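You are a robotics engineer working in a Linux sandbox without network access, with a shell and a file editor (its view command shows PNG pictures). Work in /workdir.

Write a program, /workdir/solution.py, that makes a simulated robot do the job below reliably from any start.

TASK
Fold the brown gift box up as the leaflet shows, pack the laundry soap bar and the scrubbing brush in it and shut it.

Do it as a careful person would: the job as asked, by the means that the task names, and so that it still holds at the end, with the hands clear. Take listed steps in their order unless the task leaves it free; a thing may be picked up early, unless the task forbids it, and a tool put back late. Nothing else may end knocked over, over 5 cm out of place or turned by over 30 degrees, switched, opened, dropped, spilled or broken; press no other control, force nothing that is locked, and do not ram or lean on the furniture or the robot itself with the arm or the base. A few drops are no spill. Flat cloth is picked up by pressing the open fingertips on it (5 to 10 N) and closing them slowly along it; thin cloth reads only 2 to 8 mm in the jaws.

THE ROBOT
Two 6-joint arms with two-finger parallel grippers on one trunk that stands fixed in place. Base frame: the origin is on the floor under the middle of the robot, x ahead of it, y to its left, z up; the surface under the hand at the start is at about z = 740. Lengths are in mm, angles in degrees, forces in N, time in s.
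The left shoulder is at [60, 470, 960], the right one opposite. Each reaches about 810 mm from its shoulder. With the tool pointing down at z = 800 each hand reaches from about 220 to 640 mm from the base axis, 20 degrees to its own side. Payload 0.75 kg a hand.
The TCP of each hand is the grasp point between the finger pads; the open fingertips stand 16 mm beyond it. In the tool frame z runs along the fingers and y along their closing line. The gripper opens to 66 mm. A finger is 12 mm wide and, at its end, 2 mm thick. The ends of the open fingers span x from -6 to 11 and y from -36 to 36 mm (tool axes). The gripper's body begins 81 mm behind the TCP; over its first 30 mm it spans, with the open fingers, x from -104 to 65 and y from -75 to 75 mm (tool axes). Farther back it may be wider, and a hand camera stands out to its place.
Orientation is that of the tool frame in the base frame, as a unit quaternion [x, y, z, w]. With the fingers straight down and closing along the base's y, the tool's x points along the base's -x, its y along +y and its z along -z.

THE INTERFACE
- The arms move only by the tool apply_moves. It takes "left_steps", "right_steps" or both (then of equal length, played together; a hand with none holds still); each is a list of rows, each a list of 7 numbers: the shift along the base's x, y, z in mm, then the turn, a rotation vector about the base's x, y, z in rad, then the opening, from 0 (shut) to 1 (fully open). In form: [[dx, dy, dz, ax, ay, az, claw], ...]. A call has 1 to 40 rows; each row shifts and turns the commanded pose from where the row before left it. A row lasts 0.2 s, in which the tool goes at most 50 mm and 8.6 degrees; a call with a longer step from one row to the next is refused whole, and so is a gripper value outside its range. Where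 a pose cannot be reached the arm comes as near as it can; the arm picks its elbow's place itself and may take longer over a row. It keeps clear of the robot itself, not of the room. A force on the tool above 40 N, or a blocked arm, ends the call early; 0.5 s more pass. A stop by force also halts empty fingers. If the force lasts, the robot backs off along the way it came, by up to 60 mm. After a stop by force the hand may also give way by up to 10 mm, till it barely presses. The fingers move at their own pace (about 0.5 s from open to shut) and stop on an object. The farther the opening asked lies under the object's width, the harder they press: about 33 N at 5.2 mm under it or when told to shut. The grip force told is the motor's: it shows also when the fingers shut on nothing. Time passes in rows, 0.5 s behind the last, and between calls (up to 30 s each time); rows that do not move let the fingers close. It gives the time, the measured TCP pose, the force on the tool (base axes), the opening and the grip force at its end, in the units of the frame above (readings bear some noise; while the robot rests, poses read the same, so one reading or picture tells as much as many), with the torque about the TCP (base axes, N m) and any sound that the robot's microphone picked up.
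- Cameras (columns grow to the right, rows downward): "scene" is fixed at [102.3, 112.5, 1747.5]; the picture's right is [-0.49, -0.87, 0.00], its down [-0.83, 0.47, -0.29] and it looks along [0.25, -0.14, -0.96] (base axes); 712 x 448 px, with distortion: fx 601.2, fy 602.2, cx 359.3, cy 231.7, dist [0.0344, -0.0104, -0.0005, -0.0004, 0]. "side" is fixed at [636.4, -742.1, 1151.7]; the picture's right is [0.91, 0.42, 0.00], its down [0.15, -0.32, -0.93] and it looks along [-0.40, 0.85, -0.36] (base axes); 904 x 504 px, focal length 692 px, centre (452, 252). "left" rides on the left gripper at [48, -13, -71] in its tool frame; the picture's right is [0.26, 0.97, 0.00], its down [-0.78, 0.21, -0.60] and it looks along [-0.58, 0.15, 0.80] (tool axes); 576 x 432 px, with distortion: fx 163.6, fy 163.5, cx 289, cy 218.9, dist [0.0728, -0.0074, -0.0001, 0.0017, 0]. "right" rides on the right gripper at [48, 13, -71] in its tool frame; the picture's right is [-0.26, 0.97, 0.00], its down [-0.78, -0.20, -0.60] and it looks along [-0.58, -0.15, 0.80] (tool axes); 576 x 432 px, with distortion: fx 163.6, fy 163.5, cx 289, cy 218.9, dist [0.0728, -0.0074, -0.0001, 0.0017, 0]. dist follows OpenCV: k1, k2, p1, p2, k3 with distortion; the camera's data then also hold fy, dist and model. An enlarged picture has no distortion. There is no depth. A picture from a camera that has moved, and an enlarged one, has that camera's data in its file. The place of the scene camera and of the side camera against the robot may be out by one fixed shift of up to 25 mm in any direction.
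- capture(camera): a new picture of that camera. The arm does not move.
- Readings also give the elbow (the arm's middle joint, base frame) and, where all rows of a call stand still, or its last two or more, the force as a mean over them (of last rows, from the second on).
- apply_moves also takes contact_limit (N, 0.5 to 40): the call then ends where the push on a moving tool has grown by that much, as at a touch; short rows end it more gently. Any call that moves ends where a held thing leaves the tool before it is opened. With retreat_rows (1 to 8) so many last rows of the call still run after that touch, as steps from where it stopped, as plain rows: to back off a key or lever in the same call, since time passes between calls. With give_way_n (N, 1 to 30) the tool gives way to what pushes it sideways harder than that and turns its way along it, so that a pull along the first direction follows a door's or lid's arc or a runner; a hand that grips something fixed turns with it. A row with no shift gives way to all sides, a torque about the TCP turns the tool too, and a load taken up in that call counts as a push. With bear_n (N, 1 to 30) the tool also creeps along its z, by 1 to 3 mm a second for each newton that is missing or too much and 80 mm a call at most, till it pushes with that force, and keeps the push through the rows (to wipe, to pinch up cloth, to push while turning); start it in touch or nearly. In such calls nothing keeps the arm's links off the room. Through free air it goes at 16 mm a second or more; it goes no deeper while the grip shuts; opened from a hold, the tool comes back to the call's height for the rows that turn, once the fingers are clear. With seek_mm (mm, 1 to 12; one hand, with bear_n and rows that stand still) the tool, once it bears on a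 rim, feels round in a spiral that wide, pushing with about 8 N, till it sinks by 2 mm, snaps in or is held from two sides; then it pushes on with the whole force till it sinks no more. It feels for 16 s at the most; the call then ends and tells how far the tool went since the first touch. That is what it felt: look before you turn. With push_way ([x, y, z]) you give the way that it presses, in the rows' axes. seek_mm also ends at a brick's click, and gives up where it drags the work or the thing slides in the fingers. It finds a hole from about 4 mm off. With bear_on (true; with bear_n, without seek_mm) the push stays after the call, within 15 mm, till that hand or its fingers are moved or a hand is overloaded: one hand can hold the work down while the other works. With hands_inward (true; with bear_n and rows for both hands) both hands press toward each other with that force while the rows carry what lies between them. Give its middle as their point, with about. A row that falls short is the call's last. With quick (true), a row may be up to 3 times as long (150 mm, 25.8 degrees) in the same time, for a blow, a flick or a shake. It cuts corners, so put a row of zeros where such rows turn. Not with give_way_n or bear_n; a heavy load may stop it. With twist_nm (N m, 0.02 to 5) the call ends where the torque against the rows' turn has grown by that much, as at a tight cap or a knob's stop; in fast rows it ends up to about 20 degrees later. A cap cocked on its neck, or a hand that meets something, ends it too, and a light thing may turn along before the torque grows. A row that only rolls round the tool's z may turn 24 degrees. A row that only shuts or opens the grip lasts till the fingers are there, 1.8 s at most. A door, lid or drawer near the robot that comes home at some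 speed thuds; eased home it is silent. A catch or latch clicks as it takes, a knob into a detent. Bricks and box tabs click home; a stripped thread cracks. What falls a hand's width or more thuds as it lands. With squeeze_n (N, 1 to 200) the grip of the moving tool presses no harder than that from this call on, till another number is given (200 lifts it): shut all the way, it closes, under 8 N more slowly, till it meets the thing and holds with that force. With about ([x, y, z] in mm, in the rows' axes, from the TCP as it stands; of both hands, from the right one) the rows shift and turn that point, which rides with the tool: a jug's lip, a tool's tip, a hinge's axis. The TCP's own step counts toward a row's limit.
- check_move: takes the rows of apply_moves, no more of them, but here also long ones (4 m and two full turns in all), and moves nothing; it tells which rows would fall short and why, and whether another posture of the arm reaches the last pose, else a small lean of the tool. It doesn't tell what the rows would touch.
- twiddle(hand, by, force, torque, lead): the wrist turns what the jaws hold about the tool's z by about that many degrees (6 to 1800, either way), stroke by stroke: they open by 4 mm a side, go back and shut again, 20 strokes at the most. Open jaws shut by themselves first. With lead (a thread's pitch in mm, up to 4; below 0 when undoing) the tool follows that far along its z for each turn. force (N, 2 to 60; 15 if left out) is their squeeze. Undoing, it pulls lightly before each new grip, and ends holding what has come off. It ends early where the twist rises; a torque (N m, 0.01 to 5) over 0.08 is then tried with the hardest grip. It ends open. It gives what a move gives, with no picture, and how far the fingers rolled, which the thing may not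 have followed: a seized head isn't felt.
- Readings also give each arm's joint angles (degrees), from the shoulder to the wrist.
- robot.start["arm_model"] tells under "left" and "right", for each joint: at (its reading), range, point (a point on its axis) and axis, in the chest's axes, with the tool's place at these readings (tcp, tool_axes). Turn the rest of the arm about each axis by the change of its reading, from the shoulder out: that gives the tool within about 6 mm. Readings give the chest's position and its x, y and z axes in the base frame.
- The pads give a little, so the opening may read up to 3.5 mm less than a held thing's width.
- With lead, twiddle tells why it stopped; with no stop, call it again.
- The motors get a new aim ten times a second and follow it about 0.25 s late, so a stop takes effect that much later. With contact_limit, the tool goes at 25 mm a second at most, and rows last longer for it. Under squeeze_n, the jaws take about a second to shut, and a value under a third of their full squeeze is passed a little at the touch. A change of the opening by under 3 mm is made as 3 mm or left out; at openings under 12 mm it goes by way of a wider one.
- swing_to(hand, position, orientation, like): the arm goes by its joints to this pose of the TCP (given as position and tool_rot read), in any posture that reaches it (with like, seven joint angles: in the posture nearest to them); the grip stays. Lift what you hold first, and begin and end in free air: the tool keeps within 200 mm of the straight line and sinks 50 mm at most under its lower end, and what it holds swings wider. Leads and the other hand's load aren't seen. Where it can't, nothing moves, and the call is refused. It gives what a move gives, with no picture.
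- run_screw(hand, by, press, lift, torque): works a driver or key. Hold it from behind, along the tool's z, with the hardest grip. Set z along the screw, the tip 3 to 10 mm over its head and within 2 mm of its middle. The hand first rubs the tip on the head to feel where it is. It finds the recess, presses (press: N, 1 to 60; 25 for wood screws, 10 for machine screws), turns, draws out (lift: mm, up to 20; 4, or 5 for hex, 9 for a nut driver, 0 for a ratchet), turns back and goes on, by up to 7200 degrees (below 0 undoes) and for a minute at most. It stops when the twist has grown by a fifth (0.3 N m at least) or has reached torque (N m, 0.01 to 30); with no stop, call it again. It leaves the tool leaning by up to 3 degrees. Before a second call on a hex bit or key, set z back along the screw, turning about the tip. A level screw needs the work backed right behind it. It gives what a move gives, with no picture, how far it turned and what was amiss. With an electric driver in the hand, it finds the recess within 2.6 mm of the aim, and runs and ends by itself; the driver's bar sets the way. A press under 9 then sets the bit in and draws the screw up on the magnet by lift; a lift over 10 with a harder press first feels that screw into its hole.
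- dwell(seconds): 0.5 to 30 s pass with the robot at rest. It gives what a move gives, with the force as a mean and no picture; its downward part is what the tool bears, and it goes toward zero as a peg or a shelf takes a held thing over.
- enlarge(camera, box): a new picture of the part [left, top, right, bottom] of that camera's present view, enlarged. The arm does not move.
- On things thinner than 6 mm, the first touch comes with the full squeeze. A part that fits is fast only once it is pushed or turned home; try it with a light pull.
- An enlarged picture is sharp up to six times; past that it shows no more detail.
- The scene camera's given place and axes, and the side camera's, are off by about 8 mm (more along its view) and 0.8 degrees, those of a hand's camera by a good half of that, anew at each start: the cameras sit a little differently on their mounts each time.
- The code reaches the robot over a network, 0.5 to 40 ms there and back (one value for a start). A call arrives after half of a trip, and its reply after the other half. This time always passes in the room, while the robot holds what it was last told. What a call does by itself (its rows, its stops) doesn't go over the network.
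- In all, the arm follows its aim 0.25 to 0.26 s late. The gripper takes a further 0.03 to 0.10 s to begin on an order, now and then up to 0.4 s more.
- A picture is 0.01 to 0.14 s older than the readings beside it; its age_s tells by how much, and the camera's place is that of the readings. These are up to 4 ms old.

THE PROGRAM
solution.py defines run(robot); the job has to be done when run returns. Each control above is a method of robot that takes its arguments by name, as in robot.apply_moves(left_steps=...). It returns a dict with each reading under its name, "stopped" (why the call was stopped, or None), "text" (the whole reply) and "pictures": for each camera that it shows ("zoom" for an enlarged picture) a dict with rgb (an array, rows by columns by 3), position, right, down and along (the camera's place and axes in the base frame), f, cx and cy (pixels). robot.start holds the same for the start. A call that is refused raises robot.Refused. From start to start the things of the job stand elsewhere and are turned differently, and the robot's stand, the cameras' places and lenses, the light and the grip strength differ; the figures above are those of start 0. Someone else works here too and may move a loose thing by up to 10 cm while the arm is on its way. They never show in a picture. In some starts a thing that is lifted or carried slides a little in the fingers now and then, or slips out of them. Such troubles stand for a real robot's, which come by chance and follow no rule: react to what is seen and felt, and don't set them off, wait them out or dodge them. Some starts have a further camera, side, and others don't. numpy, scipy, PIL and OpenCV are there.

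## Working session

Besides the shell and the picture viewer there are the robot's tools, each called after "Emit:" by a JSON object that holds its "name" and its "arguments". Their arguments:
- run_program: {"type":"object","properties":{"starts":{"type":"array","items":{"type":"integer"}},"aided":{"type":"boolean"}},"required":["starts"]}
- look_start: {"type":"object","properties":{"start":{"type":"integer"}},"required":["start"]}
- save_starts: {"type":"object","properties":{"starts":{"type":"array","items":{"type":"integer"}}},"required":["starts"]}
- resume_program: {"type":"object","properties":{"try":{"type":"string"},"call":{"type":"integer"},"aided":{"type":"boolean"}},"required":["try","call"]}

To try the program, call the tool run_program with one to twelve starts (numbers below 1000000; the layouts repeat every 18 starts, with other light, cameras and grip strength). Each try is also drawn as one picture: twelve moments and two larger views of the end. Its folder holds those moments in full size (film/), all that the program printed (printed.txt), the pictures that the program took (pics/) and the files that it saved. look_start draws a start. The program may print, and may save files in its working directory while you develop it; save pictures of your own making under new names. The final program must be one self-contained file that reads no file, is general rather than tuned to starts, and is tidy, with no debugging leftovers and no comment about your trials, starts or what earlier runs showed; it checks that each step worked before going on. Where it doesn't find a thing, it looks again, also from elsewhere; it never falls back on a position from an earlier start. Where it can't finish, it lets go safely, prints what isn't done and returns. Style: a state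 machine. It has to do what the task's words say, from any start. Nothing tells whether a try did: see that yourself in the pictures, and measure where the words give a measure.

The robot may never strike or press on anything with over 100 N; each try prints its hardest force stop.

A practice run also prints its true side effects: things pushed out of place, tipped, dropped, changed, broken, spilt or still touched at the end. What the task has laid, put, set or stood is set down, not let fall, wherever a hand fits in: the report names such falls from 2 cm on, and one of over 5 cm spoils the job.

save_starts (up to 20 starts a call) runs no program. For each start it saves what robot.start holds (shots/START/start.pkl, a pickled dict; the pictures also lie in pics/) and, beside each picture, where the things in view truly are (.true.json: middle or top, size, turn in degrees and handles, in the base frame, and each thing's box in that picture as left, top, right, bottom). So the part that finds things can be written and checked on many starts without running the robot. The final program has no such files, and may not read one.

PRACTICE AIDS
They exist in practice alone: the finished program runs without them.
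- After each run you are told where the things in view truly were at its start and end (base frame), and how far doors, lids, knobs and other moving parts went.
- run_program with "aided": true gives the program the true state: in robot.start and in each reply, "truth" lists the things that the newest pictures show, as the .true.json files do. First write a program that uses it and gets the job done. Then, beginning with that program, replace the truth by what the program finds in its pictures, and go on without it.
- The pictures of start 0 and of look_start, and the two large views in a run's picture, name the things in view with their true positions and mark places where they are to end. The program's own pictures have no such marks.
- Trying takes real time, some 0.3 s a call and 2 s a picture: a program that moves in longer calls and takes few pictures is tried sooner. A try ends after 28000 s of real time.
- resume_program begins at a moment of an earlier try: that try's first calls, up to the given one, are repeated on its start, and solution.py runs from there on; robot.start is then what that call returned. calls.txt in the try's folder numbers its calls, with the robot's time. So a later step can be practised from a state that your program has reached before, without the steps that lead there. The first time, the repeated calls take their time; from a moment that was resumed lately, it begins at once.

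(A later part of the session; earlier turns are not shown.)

View /tmp/m181_0.png

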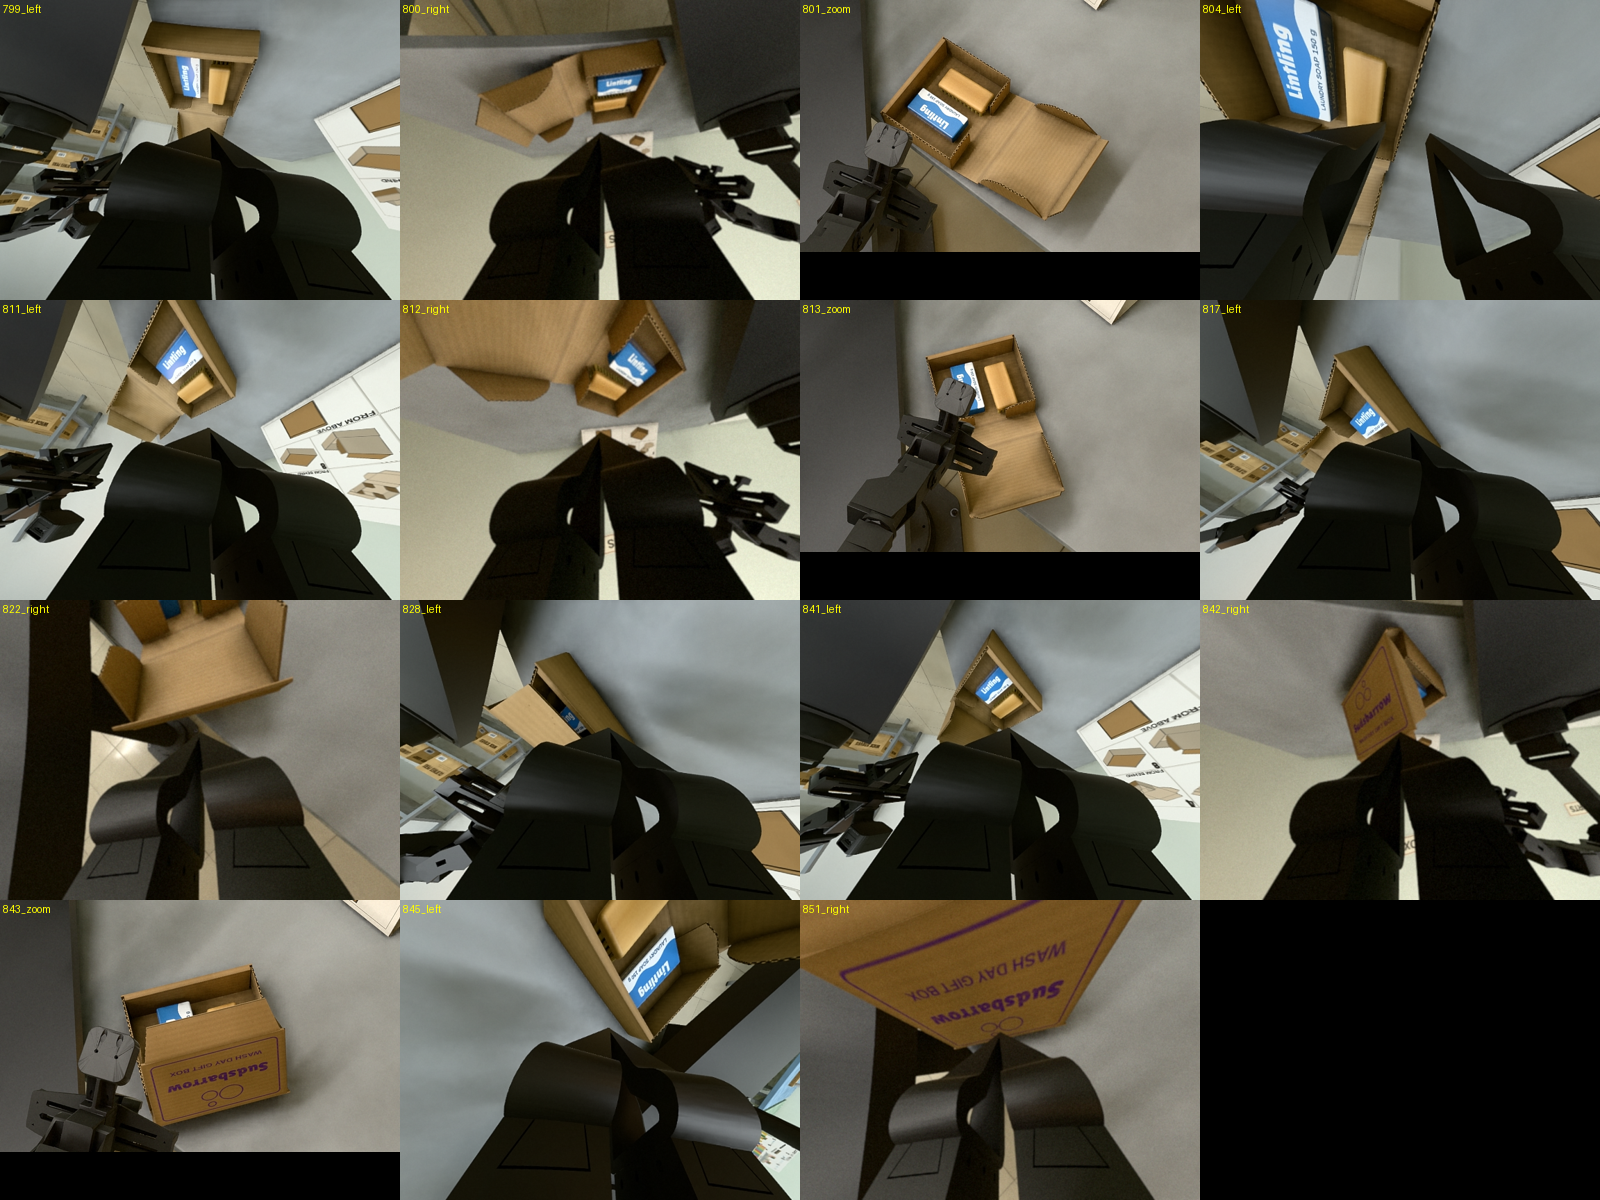

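View /tmp/m181_1.png

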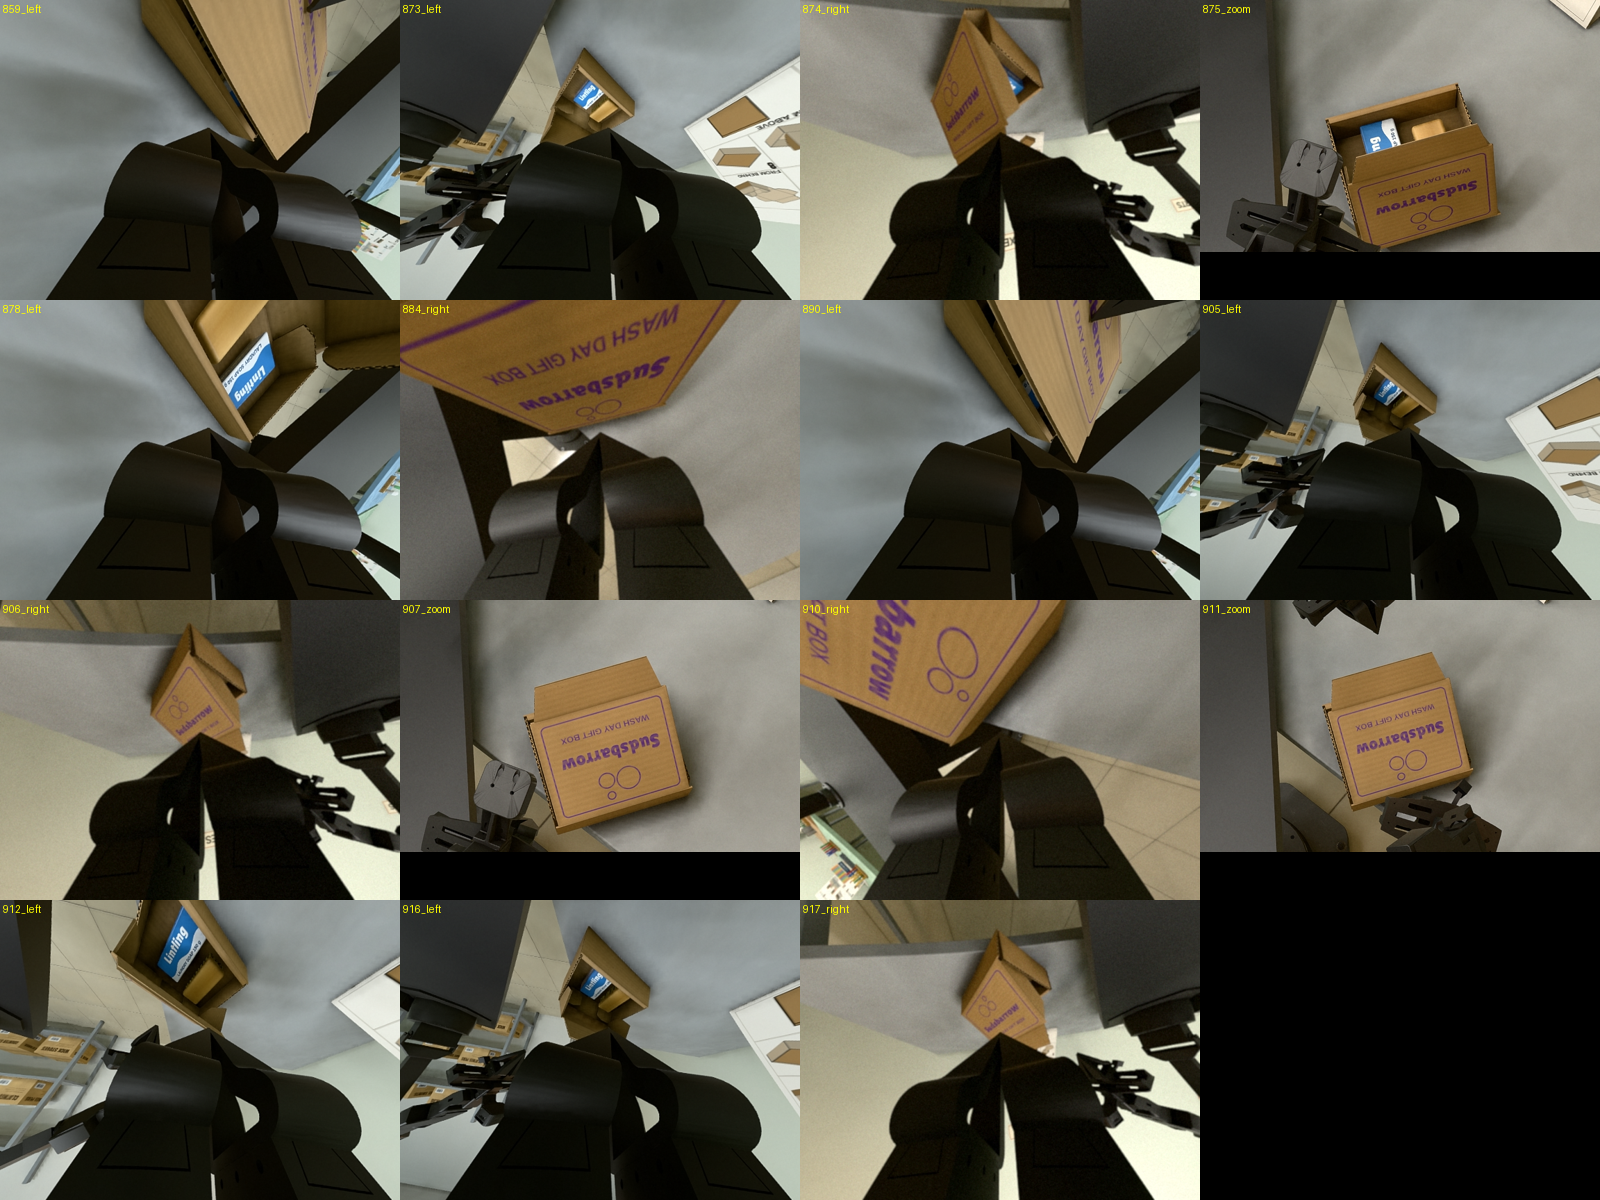

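```bash
cd /workdir && ls dev; cat dev/harness.py; cat dev/resume.py
```

```text
build.sh
cl.py
creep.py
dbg1.py
dbg2.py
dry.py
dry1.txt
dry2.py
dry3.py
dry4.py
e1.py
e2.py
e3.py
e4.py
e5.py
e6.py
e7.py
e74.py
e75.py
e77.py
e78.py
e78b.py
e78c.py
e79.py
e82.py
e83.py
e84.py
e87.py
ears.py
ed.py
ed1.py
exp2.py
exp_lib.py
feas.py
feas2.py
feas3.py
final.sh
g1.py
g10.py
g11.py
g12.py
g13.py
g14.py
g15.py
g16.py
g2.py
g20.py
g21.py
g22.py
g23.py
g24.py
g25.py
g26.py
g27.py
g28.py
g29.py
g3.py
g30.py
g31.py
g32.py
g33.py
g34.py
g35.py
g36.py
g4.py
g5.py
g6.py
g7.py
g8.py
g87.py
g9.py
gl.py
handview.py
harness.py
id1.py
id2.py
id3.py
id4.py
id5.py
id6.py
id7.py
jl.py
kin.py
lg.py
mk.py
mont.py
pickreach.py
pl.py
pr.sh
q.py
r1.py
repeats.py
resume.py
rooms.pkl
rooms.py
rt.py
saved.py
sec.py
sv.py
t.py
t1.py
t2.py
t3.py
t4.py
t5.py
t6.py
t7.py
t71.py
t74.py
t76.py
t78.py
t79.py
t87.py
top.py
tr.py
util.py
v1.py
v10.py
v11.py
v12.py
v13.py
v14.py
v15.py
v16.py
v17.py
v18.py
v19.py
v2.py
v20.py
v3.py
v4.py
v5.py
v6.py
v7.py
v8.py
v9.py
vt.py


# ================= dev harness (real sight, truth only for printing) =================
import pickle, base64, time as _time
np.set_printoptions(precision=1, suppress=True, linewidth=200)
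I = lambda v: ','.join(f'{x:.0f}' for x in v)
SHORT = {k: ''.join(w[0] for w in k.split()) for k in CREASES}
SAVED = None

class DevRig(Rig):
    def __init__(s, robot):
        s.T = {}; s.fresh = set(); s.shots = []; s.log = []; s.aim = {}; s.calls = -1
        super().__init__(robot); s.take(robot.start)
    def take(s, r):
        for t in r.get('truth') or []: s.T[t['name'].replace('brown gift box ', '')] = t
        if r.get('truth'): s.fresh = {t['name'].replace('brown gift box ', '') for t in r['truth']}
        s.calls += 1
        if 'left_position' in r:
            for l in r['text'].split('\n'):
                if not l.startswith(('stop', 't:', 'left_', 'right_', 'chest', 'left joints allow', 'right joints allow')): print('   NOTE', l[:200])
        s.log.append(({h: (p.tcp, p.rot) for h, p in s.aim.items()}, {k: v for k, v in r.items() if k != 'pictures'}))
        return super().take(r)
    def true_box(s):
        b = s.T['brown gift box']; return on_table([*b['centre'][:2], b['yaw']])
    def true_angles(s): return {k: s.T[k]['now'] if k in s.T else 0.0 for k in CREASES}
    told = {}
    def brief(s, changes=False):
        if not s.T: return f"t={s.reply['t']:.0f} #{s.calls}"
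        b = s.T['brown gift box']; old, s.told = s.told, s.true_angles()
        return f"t={s.reply['t']:.0f} #{s.calls} ({b['centre'][0]:.0f},{b['centre'][1]:.0f},{b['yaw']:.0f}{'^%d' % b['tilt'] if b['tilt'] else ''}) " + ' '.join(f"{SHORT[k]}={v:.{int(abs(v) < 9)}f}{'' if k in s.fresh else '?'}" for k, v in s.true_angles().items() if (abs(v - old.get(k, 0)) if changes else abs(v)) > 0.6) + s.items(changes)
    lay = {}
    def items(s, changes):
        old, s.lay = s.lay, {k[-5:]: I([*v['centre'], v['yaw'], v['tilt']]) for k, v in s.T.items() if k in ('laundry soap bar', 'scrubbing brush')}
        return ''.join(f' {k}={v}' for k, v in s.lay.items() if v != old.get(k) or not changes)
    def zoom(s, c, X, half):
        p = s.cams[c]
        d = np.asarray(X, float) - p['position']; z = d @ p['along']
        u = p['cx'] + p['f'] * (d @ p['right']) / z; v = p['cy'] + p['f'] * (d @ p['down']) / z
        H, W = p['rgb'].shape[:2]; a = half * p['f'] / z; b = a * H / W
        u = np.clip(u, a, W - a); v = np.clip(v, b, H - b)
        s.enlarged(c, [max(0, u - a), max(0, v - b), min(W, u + a), min(H, v + b)])

class DevJob(Job):
    verbose = True; plan = None; task = 'LOOK'
    def __init__(s, robot):
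        super().__init__(robot); s.rig = DevRig(robot); s.marks = {}; s.shots = []; s.pending = []
        s.rig.cams = dict(robot.start.get('pictures', {}))
        if SAVED:
            d = pickle.loads(base64.b64decode(SAVED)); P = lambda t: Pose(*t); F = lambda t: Frame(*t)
            s.sight.state, s.sight.cov = d['sight']; r = s.rig; r.calls = d['calls']; r.lead = d['lead']
            r.calibration = {h: s.sight.calibration(h) for h in HANDS}
            r.aim = {h: P(d['aim'][h]) for h in HANDS}; r.sent = {h: P(d['sent'][h]) for h in HANDS}
            s.world = World(s.sight.box, F(d['edge']), F(d['leaflet']), {k: F(v) for k, v in d['things'].items()}, s.sight.angles, d.get('ends', (-600, 600)))
            r.cams = {c: {**p, 'rgb': np.zeros(p['rgb'], np.uint8)} for c, p in d['cams'].items()}
            s.scene = View('scene', r.cams['scene']); s.scene.camera = s.sight.camera(s.scene); vars(s).update(d.get('more', {})); r.heard = d.get('heard', '')
            s.done = {(k if isinstance(k, str) else (globals()[k[0]], k[1])): v for k, v in s.done.items()}; s.adopt()
    def state(s):
        r, w, U = s.rig, s.world, lambda o: tuple(vars(o).values())
        return dict(sight=(s.sight.state.copy(), s.sight.cov.copy()), calls=r.calls, lead=dict(r.lead), aim={h: U(r.aim[h]) for h in HANDS}, sent={h: U(r.sent[h]) for h in HANDS},
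                    edge=U(w.edge), ends=w.ends, leaflet=U(w.leaflet), things={k: U(v) for k, v in w.things.items()}, cams={c: {**p, 'rgb': p['rgb'].shape} for c, p in r.cams.items() if c not in HANDS},
                    more=dict(done={(k if isinstance(k, str) else (k[0].__name__, k[1])): v for k, v in s.done.items()}, task=s.task), heard='click' * ('click' in r.heard))
    def mark(s): s.marks[s.rig.calls] = s.state()
    def view(s, source, picture=None, **k):
        picture = picture or s.rig.picture(source)
        ok, png = cv2.imencode('.png', picture['rgb'])
        s.pending.append((source, {**picture, 'rgb': png}, {k: v for k, v in s.rig.reply.items() if k not in ('pictures', 'truth', 'text')}))
        s.before = (s.sight.state.copy(), s.sight.cov.copy())
        return super().view(source, picture, **k)
    def seen(s, tag, doubtful=()):
        s.shots.append(dict(tag=tag, views=s.pending, before=s.before, after=s.sight.state.copy(), doubtful=list(doubtful), truth=dict(s.rig.T), calls=s.rig.calls)); s.pending = []
        if not s.rig.T: return ' '.join([I(s.sight.state[:3]), *[f'{SHORT[k]}={v:.0f}' for k, v in s.sight.angles.items() if abs(v) > 2]])
        d = s.sight.state[:3] - s.rig.true_box().flat(); d[2] = wrap(d[2]); T = s.rig.true_angles()
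        return f'err {I(d)} ' + ' '.join(f'{SHORT[k]}{v - T[k]:+.0f}' for k, v in s.sight.angles.items() if abs(v - T[k]) > 3.5 and k in s.rig.fresh)
    def survey(s, **k):
        doubtful = list(s.doubtful)
        try: return super().survey(**k)
        finally: print('   done', s.rig.brief(not s.verbose), '|', s.seen('survey', doubtful)); s.mark()
    def glance(s, hand, **k):
        try: return super().glance(hand, **k)
        finally:
            e = s.seen('glance')
            if s.verbose: print('   glance', e)
    def note(s, tag):
        if not s.verbose: return
        rig, h = s.rig, s.plan.hand; inv = s.world.box.inverse()
        print("  ", tag, "tip", I(inv(rig.pose(h).tip(getattr(s.plan.way.style, 'finger', 0)))), 'F', I(inv.rot @ rig.effort(h)), 'A', I(inv(rig.pose(OTHER[h]).tip())), 'F', I(inv.rot @ rig.effort(OTHER[h])), rig.brief(True).split(' p bar')[0])
    def carry_out(s, step, plan):
        s.plan = plan; k = plan.way.keys[1]
        print('==', type(step).__name__, step.name, plan.hand, f'cost {plan.cost:.1f}', *(['z', I(k.rot[:, 2] * 10), 'tip', I(k.tip()), *(['anchor', I(plan.anchor.style), I(plan.anchor.keys[1].rot[:, 2] * 10)] if plan.anchor else [])] if s.verbose else []))
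        super().carry_out(step, plan)
    def move_box(s, goal):
        print('== Move to', I(goal), f'cpu {_time.process_time():.0f}'); super().move_box(np.array(goal, float))
    def spot(s, name, hand):
        try: super().spot(name, hand)
        finally:
            s.seen('spot'); t = [v for k, v in s.rig.T.items() if name in k]
            print('   spot', I(s.world.things[name].flat()) if name in s.world.things else None, 'true', *[I([*v['centre'], v['yaw']]) for v in t])
    def see_room(s, views): super().see_room(views); s.room()
    def room(s):
        w = s.world; print('   edge', I(w.edge.flat()), I(w.ends), 'leaflet', I(w.leaflet.flat()), *[f'{k} {I(v.flat())}' for k, v in w.things.items()])

class DevMachine(Machine):
    until = State.DONE; MOST_TROUBLES = 4
    def __init__(s, job):
        super().__init__(job); s.state = s.task = State[job.task]
    def turn(s):
        if s.state is s.until: return State.DONE
        if s.state is not s.task and s.state is not State.RECOVER: print('####', s.state.name, s.job.rig.brief(), f'cpu {_time.process_time():.0f}')
        if s.state is not State.RECOVER: s.job.task = s.state.name
        return super().turn()
    def note_trouble(s, e):
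        super().note_trouble(e); print('   TROUBLE', str(e)[:110], s.job.rig.brief(True))
        if not isinstance(e, Trouble):
            import traceback; print(traceback.format_exc()[-700:])

def main(job): DevMachine(job).run()

def run(robot):
    job = DevJob(robot)
    try: main(job)
    except Exception:
        import traceback; print(traceback.format_exc()[-900:])
    finally:
        print('END', job.rig.brief()); print(' ' * 2600)
        for n, o in (('log', job.rig.log), ('shots', job.shots), ('marks', job.marks)): pickle.dump(o, open(n + '.pkl', 'wb'))
# usage: resume.py RUN CALL -> dev/saved.py (put it after harness.py in the build)
import sys,glob,pickle,base64
m=pickle.load(open(glob.glob('/workdir/runs/'+sys.argv[1]+'*')[-1]+'/marks.pkl','rb'))
if len(sys.argv)<3: print(list(m)); sys.exit()
open('/workdir/dev/saved.py','w').write('\nSAVED = %r\n'%base64.b64encode(pickle.dumps(m[int(sys.argv[2])])))
```

```bash
cd /workdir && cat src/m7_job.py
```

```text
# ---------------------------------------------------------------- what is still to be folded

def across_from(side):
    return grid(-PANELS[side].out[0] * np.array([20, 45, 70]), (-100, -50, 0, 50, 100))


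def ears_of(side):
    return [ear for ear in EARS if PANELS[ear].parent == side]


def short_of(angles, name, goal, kind):
    """Whether a crease needs a step of this kind. The goal is eased once the step has been repeated."""
    return angles[name] < goal - 2.5 * max(0, angles.get((kind, name), 0) - 1)


def side_steps(angles):
    steps = []
    for name in SIDES:
        if angles[name] < 5:
            steps.append(Nick(name, angles, (-40, 0, 40)))
        elif short_of(angles, name, 86, Fold) and max(angles[ear] for ear in ears_of(name)) < 30:
            steps.append(Fold(name, angles, (-50, 0, 50), across_from(name)))
    return steps


def ear_steps(angles):
    steps = []
    for side in SIDES:
        ears = [TuckEar(ear, angles) for ear in ears_of(side) if angles[ear] < TuckEar.LEAST]
        steps += ears or [StandSide(side, angles, across_from(side))] * short_of(angles, side, 83, StandSide)
    return steps


def front_steps(angles):
    if angles["tabs"]:
        return [] if angles.get("seated") else [SeatTabs(angles)]
    if angles["front wall"] > 30:
        leaning = [side for side in SIDES if short_of(angles, side, 83, StandSide)]
        return [StandSide(side, angles, across_from(side)) for side in leaning] or [RollOver(angles)]
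    if edge_of("inner wall", angles)[2] > 6:
        return [RaiseFront(angles)]
    return [Nick("inner wall", angles, (-15, 0, 15))]


def lid_edge_steps(angles):
    steps, angles = [], {**angles, "back wall": 0.0, "lid": 0.0}
    for name in (*WINGS, "lid flap"):
        out = PANELS[name].out
        offsets = np.array([210.0, 222.0, 235.0]) * out[0] if name in WINGS else (-40, 0, 40)
        if angles[name] < 5:
            steps.append(Nick(name, angles, offsets))
        elif name in WINGS and short_of(angles, name, 88, Fold):
            spots = grid(-out[0] * np.array([0, 25, 50, 72]), (185, 215, 245))
            steps.append(Fold(name, angles, offsets, spots, top=175.0, press=22.0))
        elif short_of(angles, name, 42, Fold):
            steps.append(Fold(name, angles, offsets, grid((-60, -30, 0, 30, 60), (192, 207, 222)), top=104.0, press=0.0))
    return steps


def back_steps(angles):
    slope = angles["back wall"] + angles["lid"]
    return [RaiseBack(angles)] if short_of({**angles, "back wall": slope}, "back wall", 17, RaiseBack) else []


def pack_steps(angles):
    return [Pack(name, angles) for name in SIZES if not angles[name]]


def lid_steps(angles):
    if angles["back wall"] + angles["lid"] > 170:
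        return []
    return [RaiseBack(angles, [wing]) for wing in WINGS if angles.get(f"{wing} splayed")] or back_steps(angles) or [ShutLid(angles)]


STAGES = [side_steps, ear_steps, front_steps, lid_edge_steps, back_steps, pack_steps, lid_steps]


def steps_ahead(stage, angles):
    """The steps that will be needed in this stage and the next ones, each with its weight in choosing a place."""
    ahead, stages = [], STAGES[STAGES.index(stage):]
    for weight, wanted in zip((1.0, 0.3, 0.3) if stage is back_steps else (1.0, 0.3), stages):
        while steps := wanted(angles):
            ahead += [(step, weight) for step in steps]
            for step in steps:
                angles = {**angles, **step.result}
    return ahead


def lookout(hand, target, distance):
    """A pose in which the hand's camera has a point on the table well in view, from the side of its own shoulder.

    The hand leans as much as it can without the wrist coming straight.
    """
    heading = (target - SHOULDER[hand]) * (1, 1, 0)
    most = np.degrees(np.arcsin(np.clip((np.linalg.norm(heading) - 215) / (distance + WRIST_TO_TCP), 0.1, 0.72)))
    for lean in np.arange(most, 0, -1.5):
        ahead = unit(heading) * sind(lean) - Z * cosd(lean)
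        tcp = target - ahead * distance
        tcp -= unit(heading) * max(0, np.linalg.norm((tcp - ahead * WRIST_TO_TCP - SHOULDER[hand])[:2]) - 500)
        pose = Pose(tcp, tool_axes(ahead, np.cross(Z, heading)), 0.0)
        if posture(hand, pose)[4] > 21:
            break
    return pose


def alike(one, other, shift, degrees):
    """Whether two places of a loose thing differ by less than this. Its ends are not told apart."""
    return np.linalg.norm(one.origin - other.origin) < shift and abs(one.rot[:, 0] @ other.rot[:, 0]) > cosd(degrees)


class Job:
    def __init__(self, robot):
        self.rig, self.sight = Rig(robot), Sight()
        self.world = self.scene = self.load = None
        self.doubtful, self.failed_looks, self.seemed_gone = [], 0, {}
        self.done = {"tabs": 0, **dict.fromkeys(SIZES, 0)}

    def view(self, source, picture=None, hidden=()):
        """A picture with the robot left out of it, and so are what it carries and the loose things named."""
        rig = self.rig
        view = View(source, picture or rig.picture(source), rig.reading(source) if source in HANDS else None)
        view.camera = self.sight.camera(view)
        balls = [arm_balls(hand, *vars(rig.pose(hand)).values()) for hand in HANDS]
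        things = {name: self.world.things[name] for name in hidden}
        if self.load:
            things[self.load.name] = self.load.frame(rig)
        blocks = [(frame, block(name).min(0) - 6, block(name).max(0) + 6) for name, frame in things.items()]
        view.mask(np.vstack(balls), np.tile(ARM_RADII, 2), [(Frame(np.eye(3), np.zeros(3)), *map(np.array, PLATFORM)), *blocks])
        return view

    def close_up(self):
        """An enlarged view of the box from the scene camera."""
        size = np.array(self.scene.maps.shape[1::-1])
        pixels = self.scene.project(self.world.box(np.vstack(slabs(self.world.angles))))
        half = max(np.ptp(pixels, axis=0) / size * 0.5 + 0.07)
        if half > 0.42:
            return self.view("scene")
        middle = np.clip((pixels.min(0) + pixels.max(0)) / 2, half * size, (1 - half) * size)
        return self.view("scene", self.rig.enlarged("scene", [*(middle - half * size), *(middle + half * size)]))

    def adopt(self):
        """Takes over what the sight has made of the last views."""
        self.done["tabs"] = int("click" in self.rig.heard)
        for name in ROLL if self.done["tabs"] else ():
            self.sight.assume_angle(name, 90.0, 0.5)
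        self.world = replace(self.world, box=self.sight.box, angles={**self.sight.angles, **self.done})
        for hand in HANDS:
            self.rig.recalibrate(self.sight.calibration(hand))

    def grounds(self, views):
        """The views laid onto the table, less the box and, where they are known, the leaflet and the floor."""
        world = self.world
        grounds = [Ground(view, [frame(block(name)) for name, frame in world.things.items()]) for view in views]
        for ground in grounds:
            ground.leave_out([world.box(corners) for corners in slabs(world.angles)])
            if world.edge:
                ground.leave_out([world.leaflet(LEAFLET)], 16)
                ground.known &= (ground.cells - world.edge.origin[:2]) @ world.edge.rot[:2, 0] > 0
        return grounds

    def see_room(self, views):
        """Finds the table's edge and the leaflet."""
        world, near = self.world, self.world.box.flat()
        world.edge = None
        grounds = self.grounds(views)
        world.edge, world.ends = find_table(grounds)
        world.leaflet = find_leaflet(grounds, world.edge, near)[1]

    def unpacked(self):
        return [name for name in SIZES if not self.done[name]]

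    def missing(self):
        return [name for name in self.unpacked() if name not in self.world.things]

    def see_things(self, views, names):
        """Looks for these loose things."""
        grounds, things = self.grounds(views) if names else [], self.world.things
        for ground in grounds:
            steep = np.linalg.norm(ground.cells - ground.eye[:2], axis=-1) < 1.8 * (ground.eye[2] - TABLE_Z)
            ground.known &= steep & (ground.cells[..., 0] > PLATFORM[1][0] + 15)
        for name in sorted(self.unpacked(), key=lambda name: name in names):
            fit, frame = find_thing(name, grounds, self.world.box.flat(), 700) if name in names else (0, None)
            if fit > 0.36:
                things[name] = frame
            for ground in grounds if name in things else ():
                ground.leave_out([things[name](block(name))], 4)

    def first_look(self):
        views = [self.view(source, self.rig.robot.start["pictures"][source]) for source in ("scene", *HANDS)]
        for view in views[1:]:
            self.sight.see_fingers(view)
        self.sight.search_box(views, np.array([400.0, 0.0, 0.0]), 450, 180)
        self.sight.refine(views, rounds=9)
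        self.scene, self.world = views[0], World(self.sight.box, None, None, {}, self.sight.angles)
        self.adopt()
        self.see_room(views)
        self.see_things(views, SIZES)

    def look_round(self, target, distance):
        """Draws both hands back to where their cameras see a point. After a failure they look from elsewhere."""
        aside = 70 * turn(Z, 130 * self.failed_looks)[:, 0] * bool(self.failed_looks)
        travel(self.rig, self.world, {hand: lookout(hand, target + aside, distance + 50 * (self.failed_looks % 2)) for hand in HANDS})
        return [*map(self.view, HANDS)]

    def survey(self, wide=False):
        """Looks at the box with the hands' cameras and the scene camera, and returns the views."""
        world, wide = self.world, wide or self.failed_looks > 0
        doubtful = [name for name in self.doubtful if not (name in ROLL and self.done["tabs"])]
        corners = [corners for name, corners in zip(PANELS, slabs(world.angles)) if name in doubtful or not doubtful]
        views = self.look_round(world.box(np.vstack(corners).mean(0) * (0.7, 0.7, 0)), 420 if wide else 300)
        views.insert(0, self.view("scene") if wide else self.close_up())
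        self.failed_looks += 1
        self.sight.track(views, doubtful)
        self.doubtful, self.failed_looks = [], 0
        self.adopt()
        self.see_things(views, self.missing())
        return views

    def look_for_missing(self):
        """Looks over one part of the table after another until no loose thing is missing."""
        for target in ((420, -280), (420, 280), (600, -100), (300, 0)):
            if self.missing():
                self.see_things([*self.look_round(np.array([*target, TABLE_Z]), 400), self.view("scene")], self.missing())

    def glance(self, hand, slid=1.0):
        """Makes sure from close by that the box is where it was, and learns how the hand stands to it."""
        sight, views = self.sight, [self.view(hand, hidden=self.world.things)]
        sight.loosen(slid)
        if not any(sight.try_refine(views, doubt=doubt) for doubt in (2.5, 6.5)):
            if not sight.try_refine([self.close_up(), self.view(OTHER[hand])], least=0.5):
                raise Trouble("the box is not where it was")
            any(sight.try_refine(views, doubt=doubt, least=least) for doubt, least in ((14, 0.5), (2.5, 0.2)))
        self.adopt()
        return self.world.box

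    def expect(self, angles, doubt=6.0):
        for name, angle in angles.items():
            if name in CREASES:
                self.sight.assume_angle(name, angle, doubt)
            else:
                self.done[name] = angle
        self.adopt()

    def expect_box(self, place, doubt):
        self.sight.assume(Sight.PART["box"], place, (doubt / 2, doubt / 2, doubt / 5))

    def shift_box(self, by):
        self.sight.state[:2] += by[:2]
        self.adopt()

    def doubt_crease(self, name):
        """Has the next survey measure a crease anew."""
        self.sight.assume_angle(name, self.world.angles[name], 6.0)
        self.doubtful.append(name)

    def spot(self, name, hand):
        """Looks at a loose thing from above it, and makes sure that it is still where it was."""
        things, grounds = self.world.things, self.grounds([self.view(hand)])
        before = things.pop(name)
        grounds[0].leave_out([frame(block(other)) for other, frame in things.items()], 4)
        fit, frame = find_thing(name, grounds, before.flat(), 130)
        if fit < 0.3:
            raise Trouble(f"the {name} is no longer there")
        things[name] = frame if frame.rot[:, 0] @ before.rot[:, 0] > 0 else frame @ Frame(turn(Z, 180), np.zeros(3))
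        if not alike(frame, before, 20, 15):
            raise Trouble(f"the {name} has been moved")

    def make_sure_of(self, name, hand):
        """A last look before the fingers come down round a loose thing, unless such a look has been wrong about this place."""
        frame = self.world.things[name]
        if name in self.seemed_gone and alike(frame, self.seemed_gone[name], 9, 7):
            return
        ground, = self.grounds([self.view(hand)])
        cells = ground.known & (ground.cover([frame(block(name) * (0.75, 0.75, 1))], ground.SHAPE, ground.CORNER) > 0)
        self.note(f"sure {likeness_of(name, ground)[cells].sum() / (cells.sum() + 1):.2f} of {cells.sum()}")
        if likeness_of(name, ground)[cells].sum() < LEAST_LIKENESS[name] * cells.sum():
            self.seemed_gone[name] = self.world.things.pop(name)
            raise Trouble(f"the {name} has been moved")

    def parked(self, hand):
        return Pose(*arm_forward(hand, PARKED[hand])[:2], 0.0)

    def carry_out(self, step, plan):
        goals = step.approach(plan, self.world)
        travel(self.rig, self.world, {OTHER[plan.hand]: self.parked(OTHER[plan.hand]), **goals})
        self.rig.settle(*goals, within=3, tries=1)
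        step.look(self, plan)
        self.doubtful = [name for name in step.result if name in CREASES]
        self.world.failed += tuple(goals.items())
        step.perform(self, plan)
        self.expect({**step.result, (type(step), step.name): self.done.get((type(step), step.name), 0) + 1})
        self.survey()
        if step.worked(self.world.angles):
            self.world.failed = ()

    def withdraw(self):
        """Takes the load off the hands, and draws them back and up from whatever they touch. One that pins the box goes last."""
        rig = self.rig
        if self.load and self.load.is_held(rig):
            self.load.put_back(self)
        self.load = None
        for hand in sorted(HANDS, key=lambda hand: -rig.effort(hand)[2]):
            here = rig.pose(hand)
            if here.tcp[2] < TABLE_Z + 170:
                loose = here.opened(min(JAW, here.width + 14))
                back = loose.shifted(Z * 12 - here.rot[:, 2] * 30)
                rig.go(hand, loose, squeeze_n=200)
                rig.go(hand, drawn_in(hand, back), drawn_in(hand, back.shifted(Z * 70)), step=15)

    def move_box(self, goal):
        for _ in range(3):
            if move := plan_move(self.world, goal):
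                self.carry_out(*move)
            off = self.world.box.flat() - goal
            if not move or np.hypot(*off[:2]) < 14 and abs(wrap(off[2])) < 5:
                return

    def clear_away(self, within):
        """Takes away one of the loose things that lie this near to the work. False if there is none that can be."""
        near = [name for name, frame in self.world.things.items() if from_work(frame.origin) < within]
        for name in sorted(near, key=lambda name: not within_grasp(name, self.world)):
            if not within_grasp(name, self.world) and (move := plan_fetch(name, self.world)):
                self.carry_out(*move)
            if move := plan_park(name, self.world):
                self.carry_out(*move)
                return True
        return False

    def make_way(self, stage, steps):
        """Moves the box to where one of the steps can be done, or else a loose thing that is in the way."""
        later = steps_ahead(stage, self.world.angles)
        place = choose_place(self.world, steps, later, EASY)
        if place is None and stage is not pack_steps and self.clear_away(360):
            return
        if place is None and (place := choose_place(self.world, steps, later, self.world.bearable - 0.2)) is None:
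            self.world.failed, self.world.bearable = (), min(self.world.bearable + 0.7, 1.8 * BEARABLE)
            raise Trouble("no place on the table suits the next step")
        self.move_box(place)

    def advance(self, stage):
        """Does one step of a stage, or something that makes one possible. True once the stage is complete."""
        steps = stage(self.world.angles)
        plans = [(plan, step) for step in steps if (plan := best_plan(step, self.world)) and plan.cost < self.world.bearable]
        loose = [step.name for step in steps if isinstance(step, Pack)]
        if plans:
            plan, step = min(plans, key=lambda pair: pair[0].cost)
            self.carry_out(step, plan)
        elif loose and self.missing():
            raise Trouble(f"the {self.missing()[0]} is not to be seen")
        elif loose and not any(within_grasp(name, self.world) for name in loose):
            if not (move := plan_fetch(loose[0], self.world)):
                del self.world.things[loose[0]]
                raise Trouble(f"the {loose[0]} is out of reach")
            self.carry_out(*move)
        elif steps:
            self.make_way(stage, steps)
        else:
            self.world.bearable = BEARABLE
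        return not steps
```

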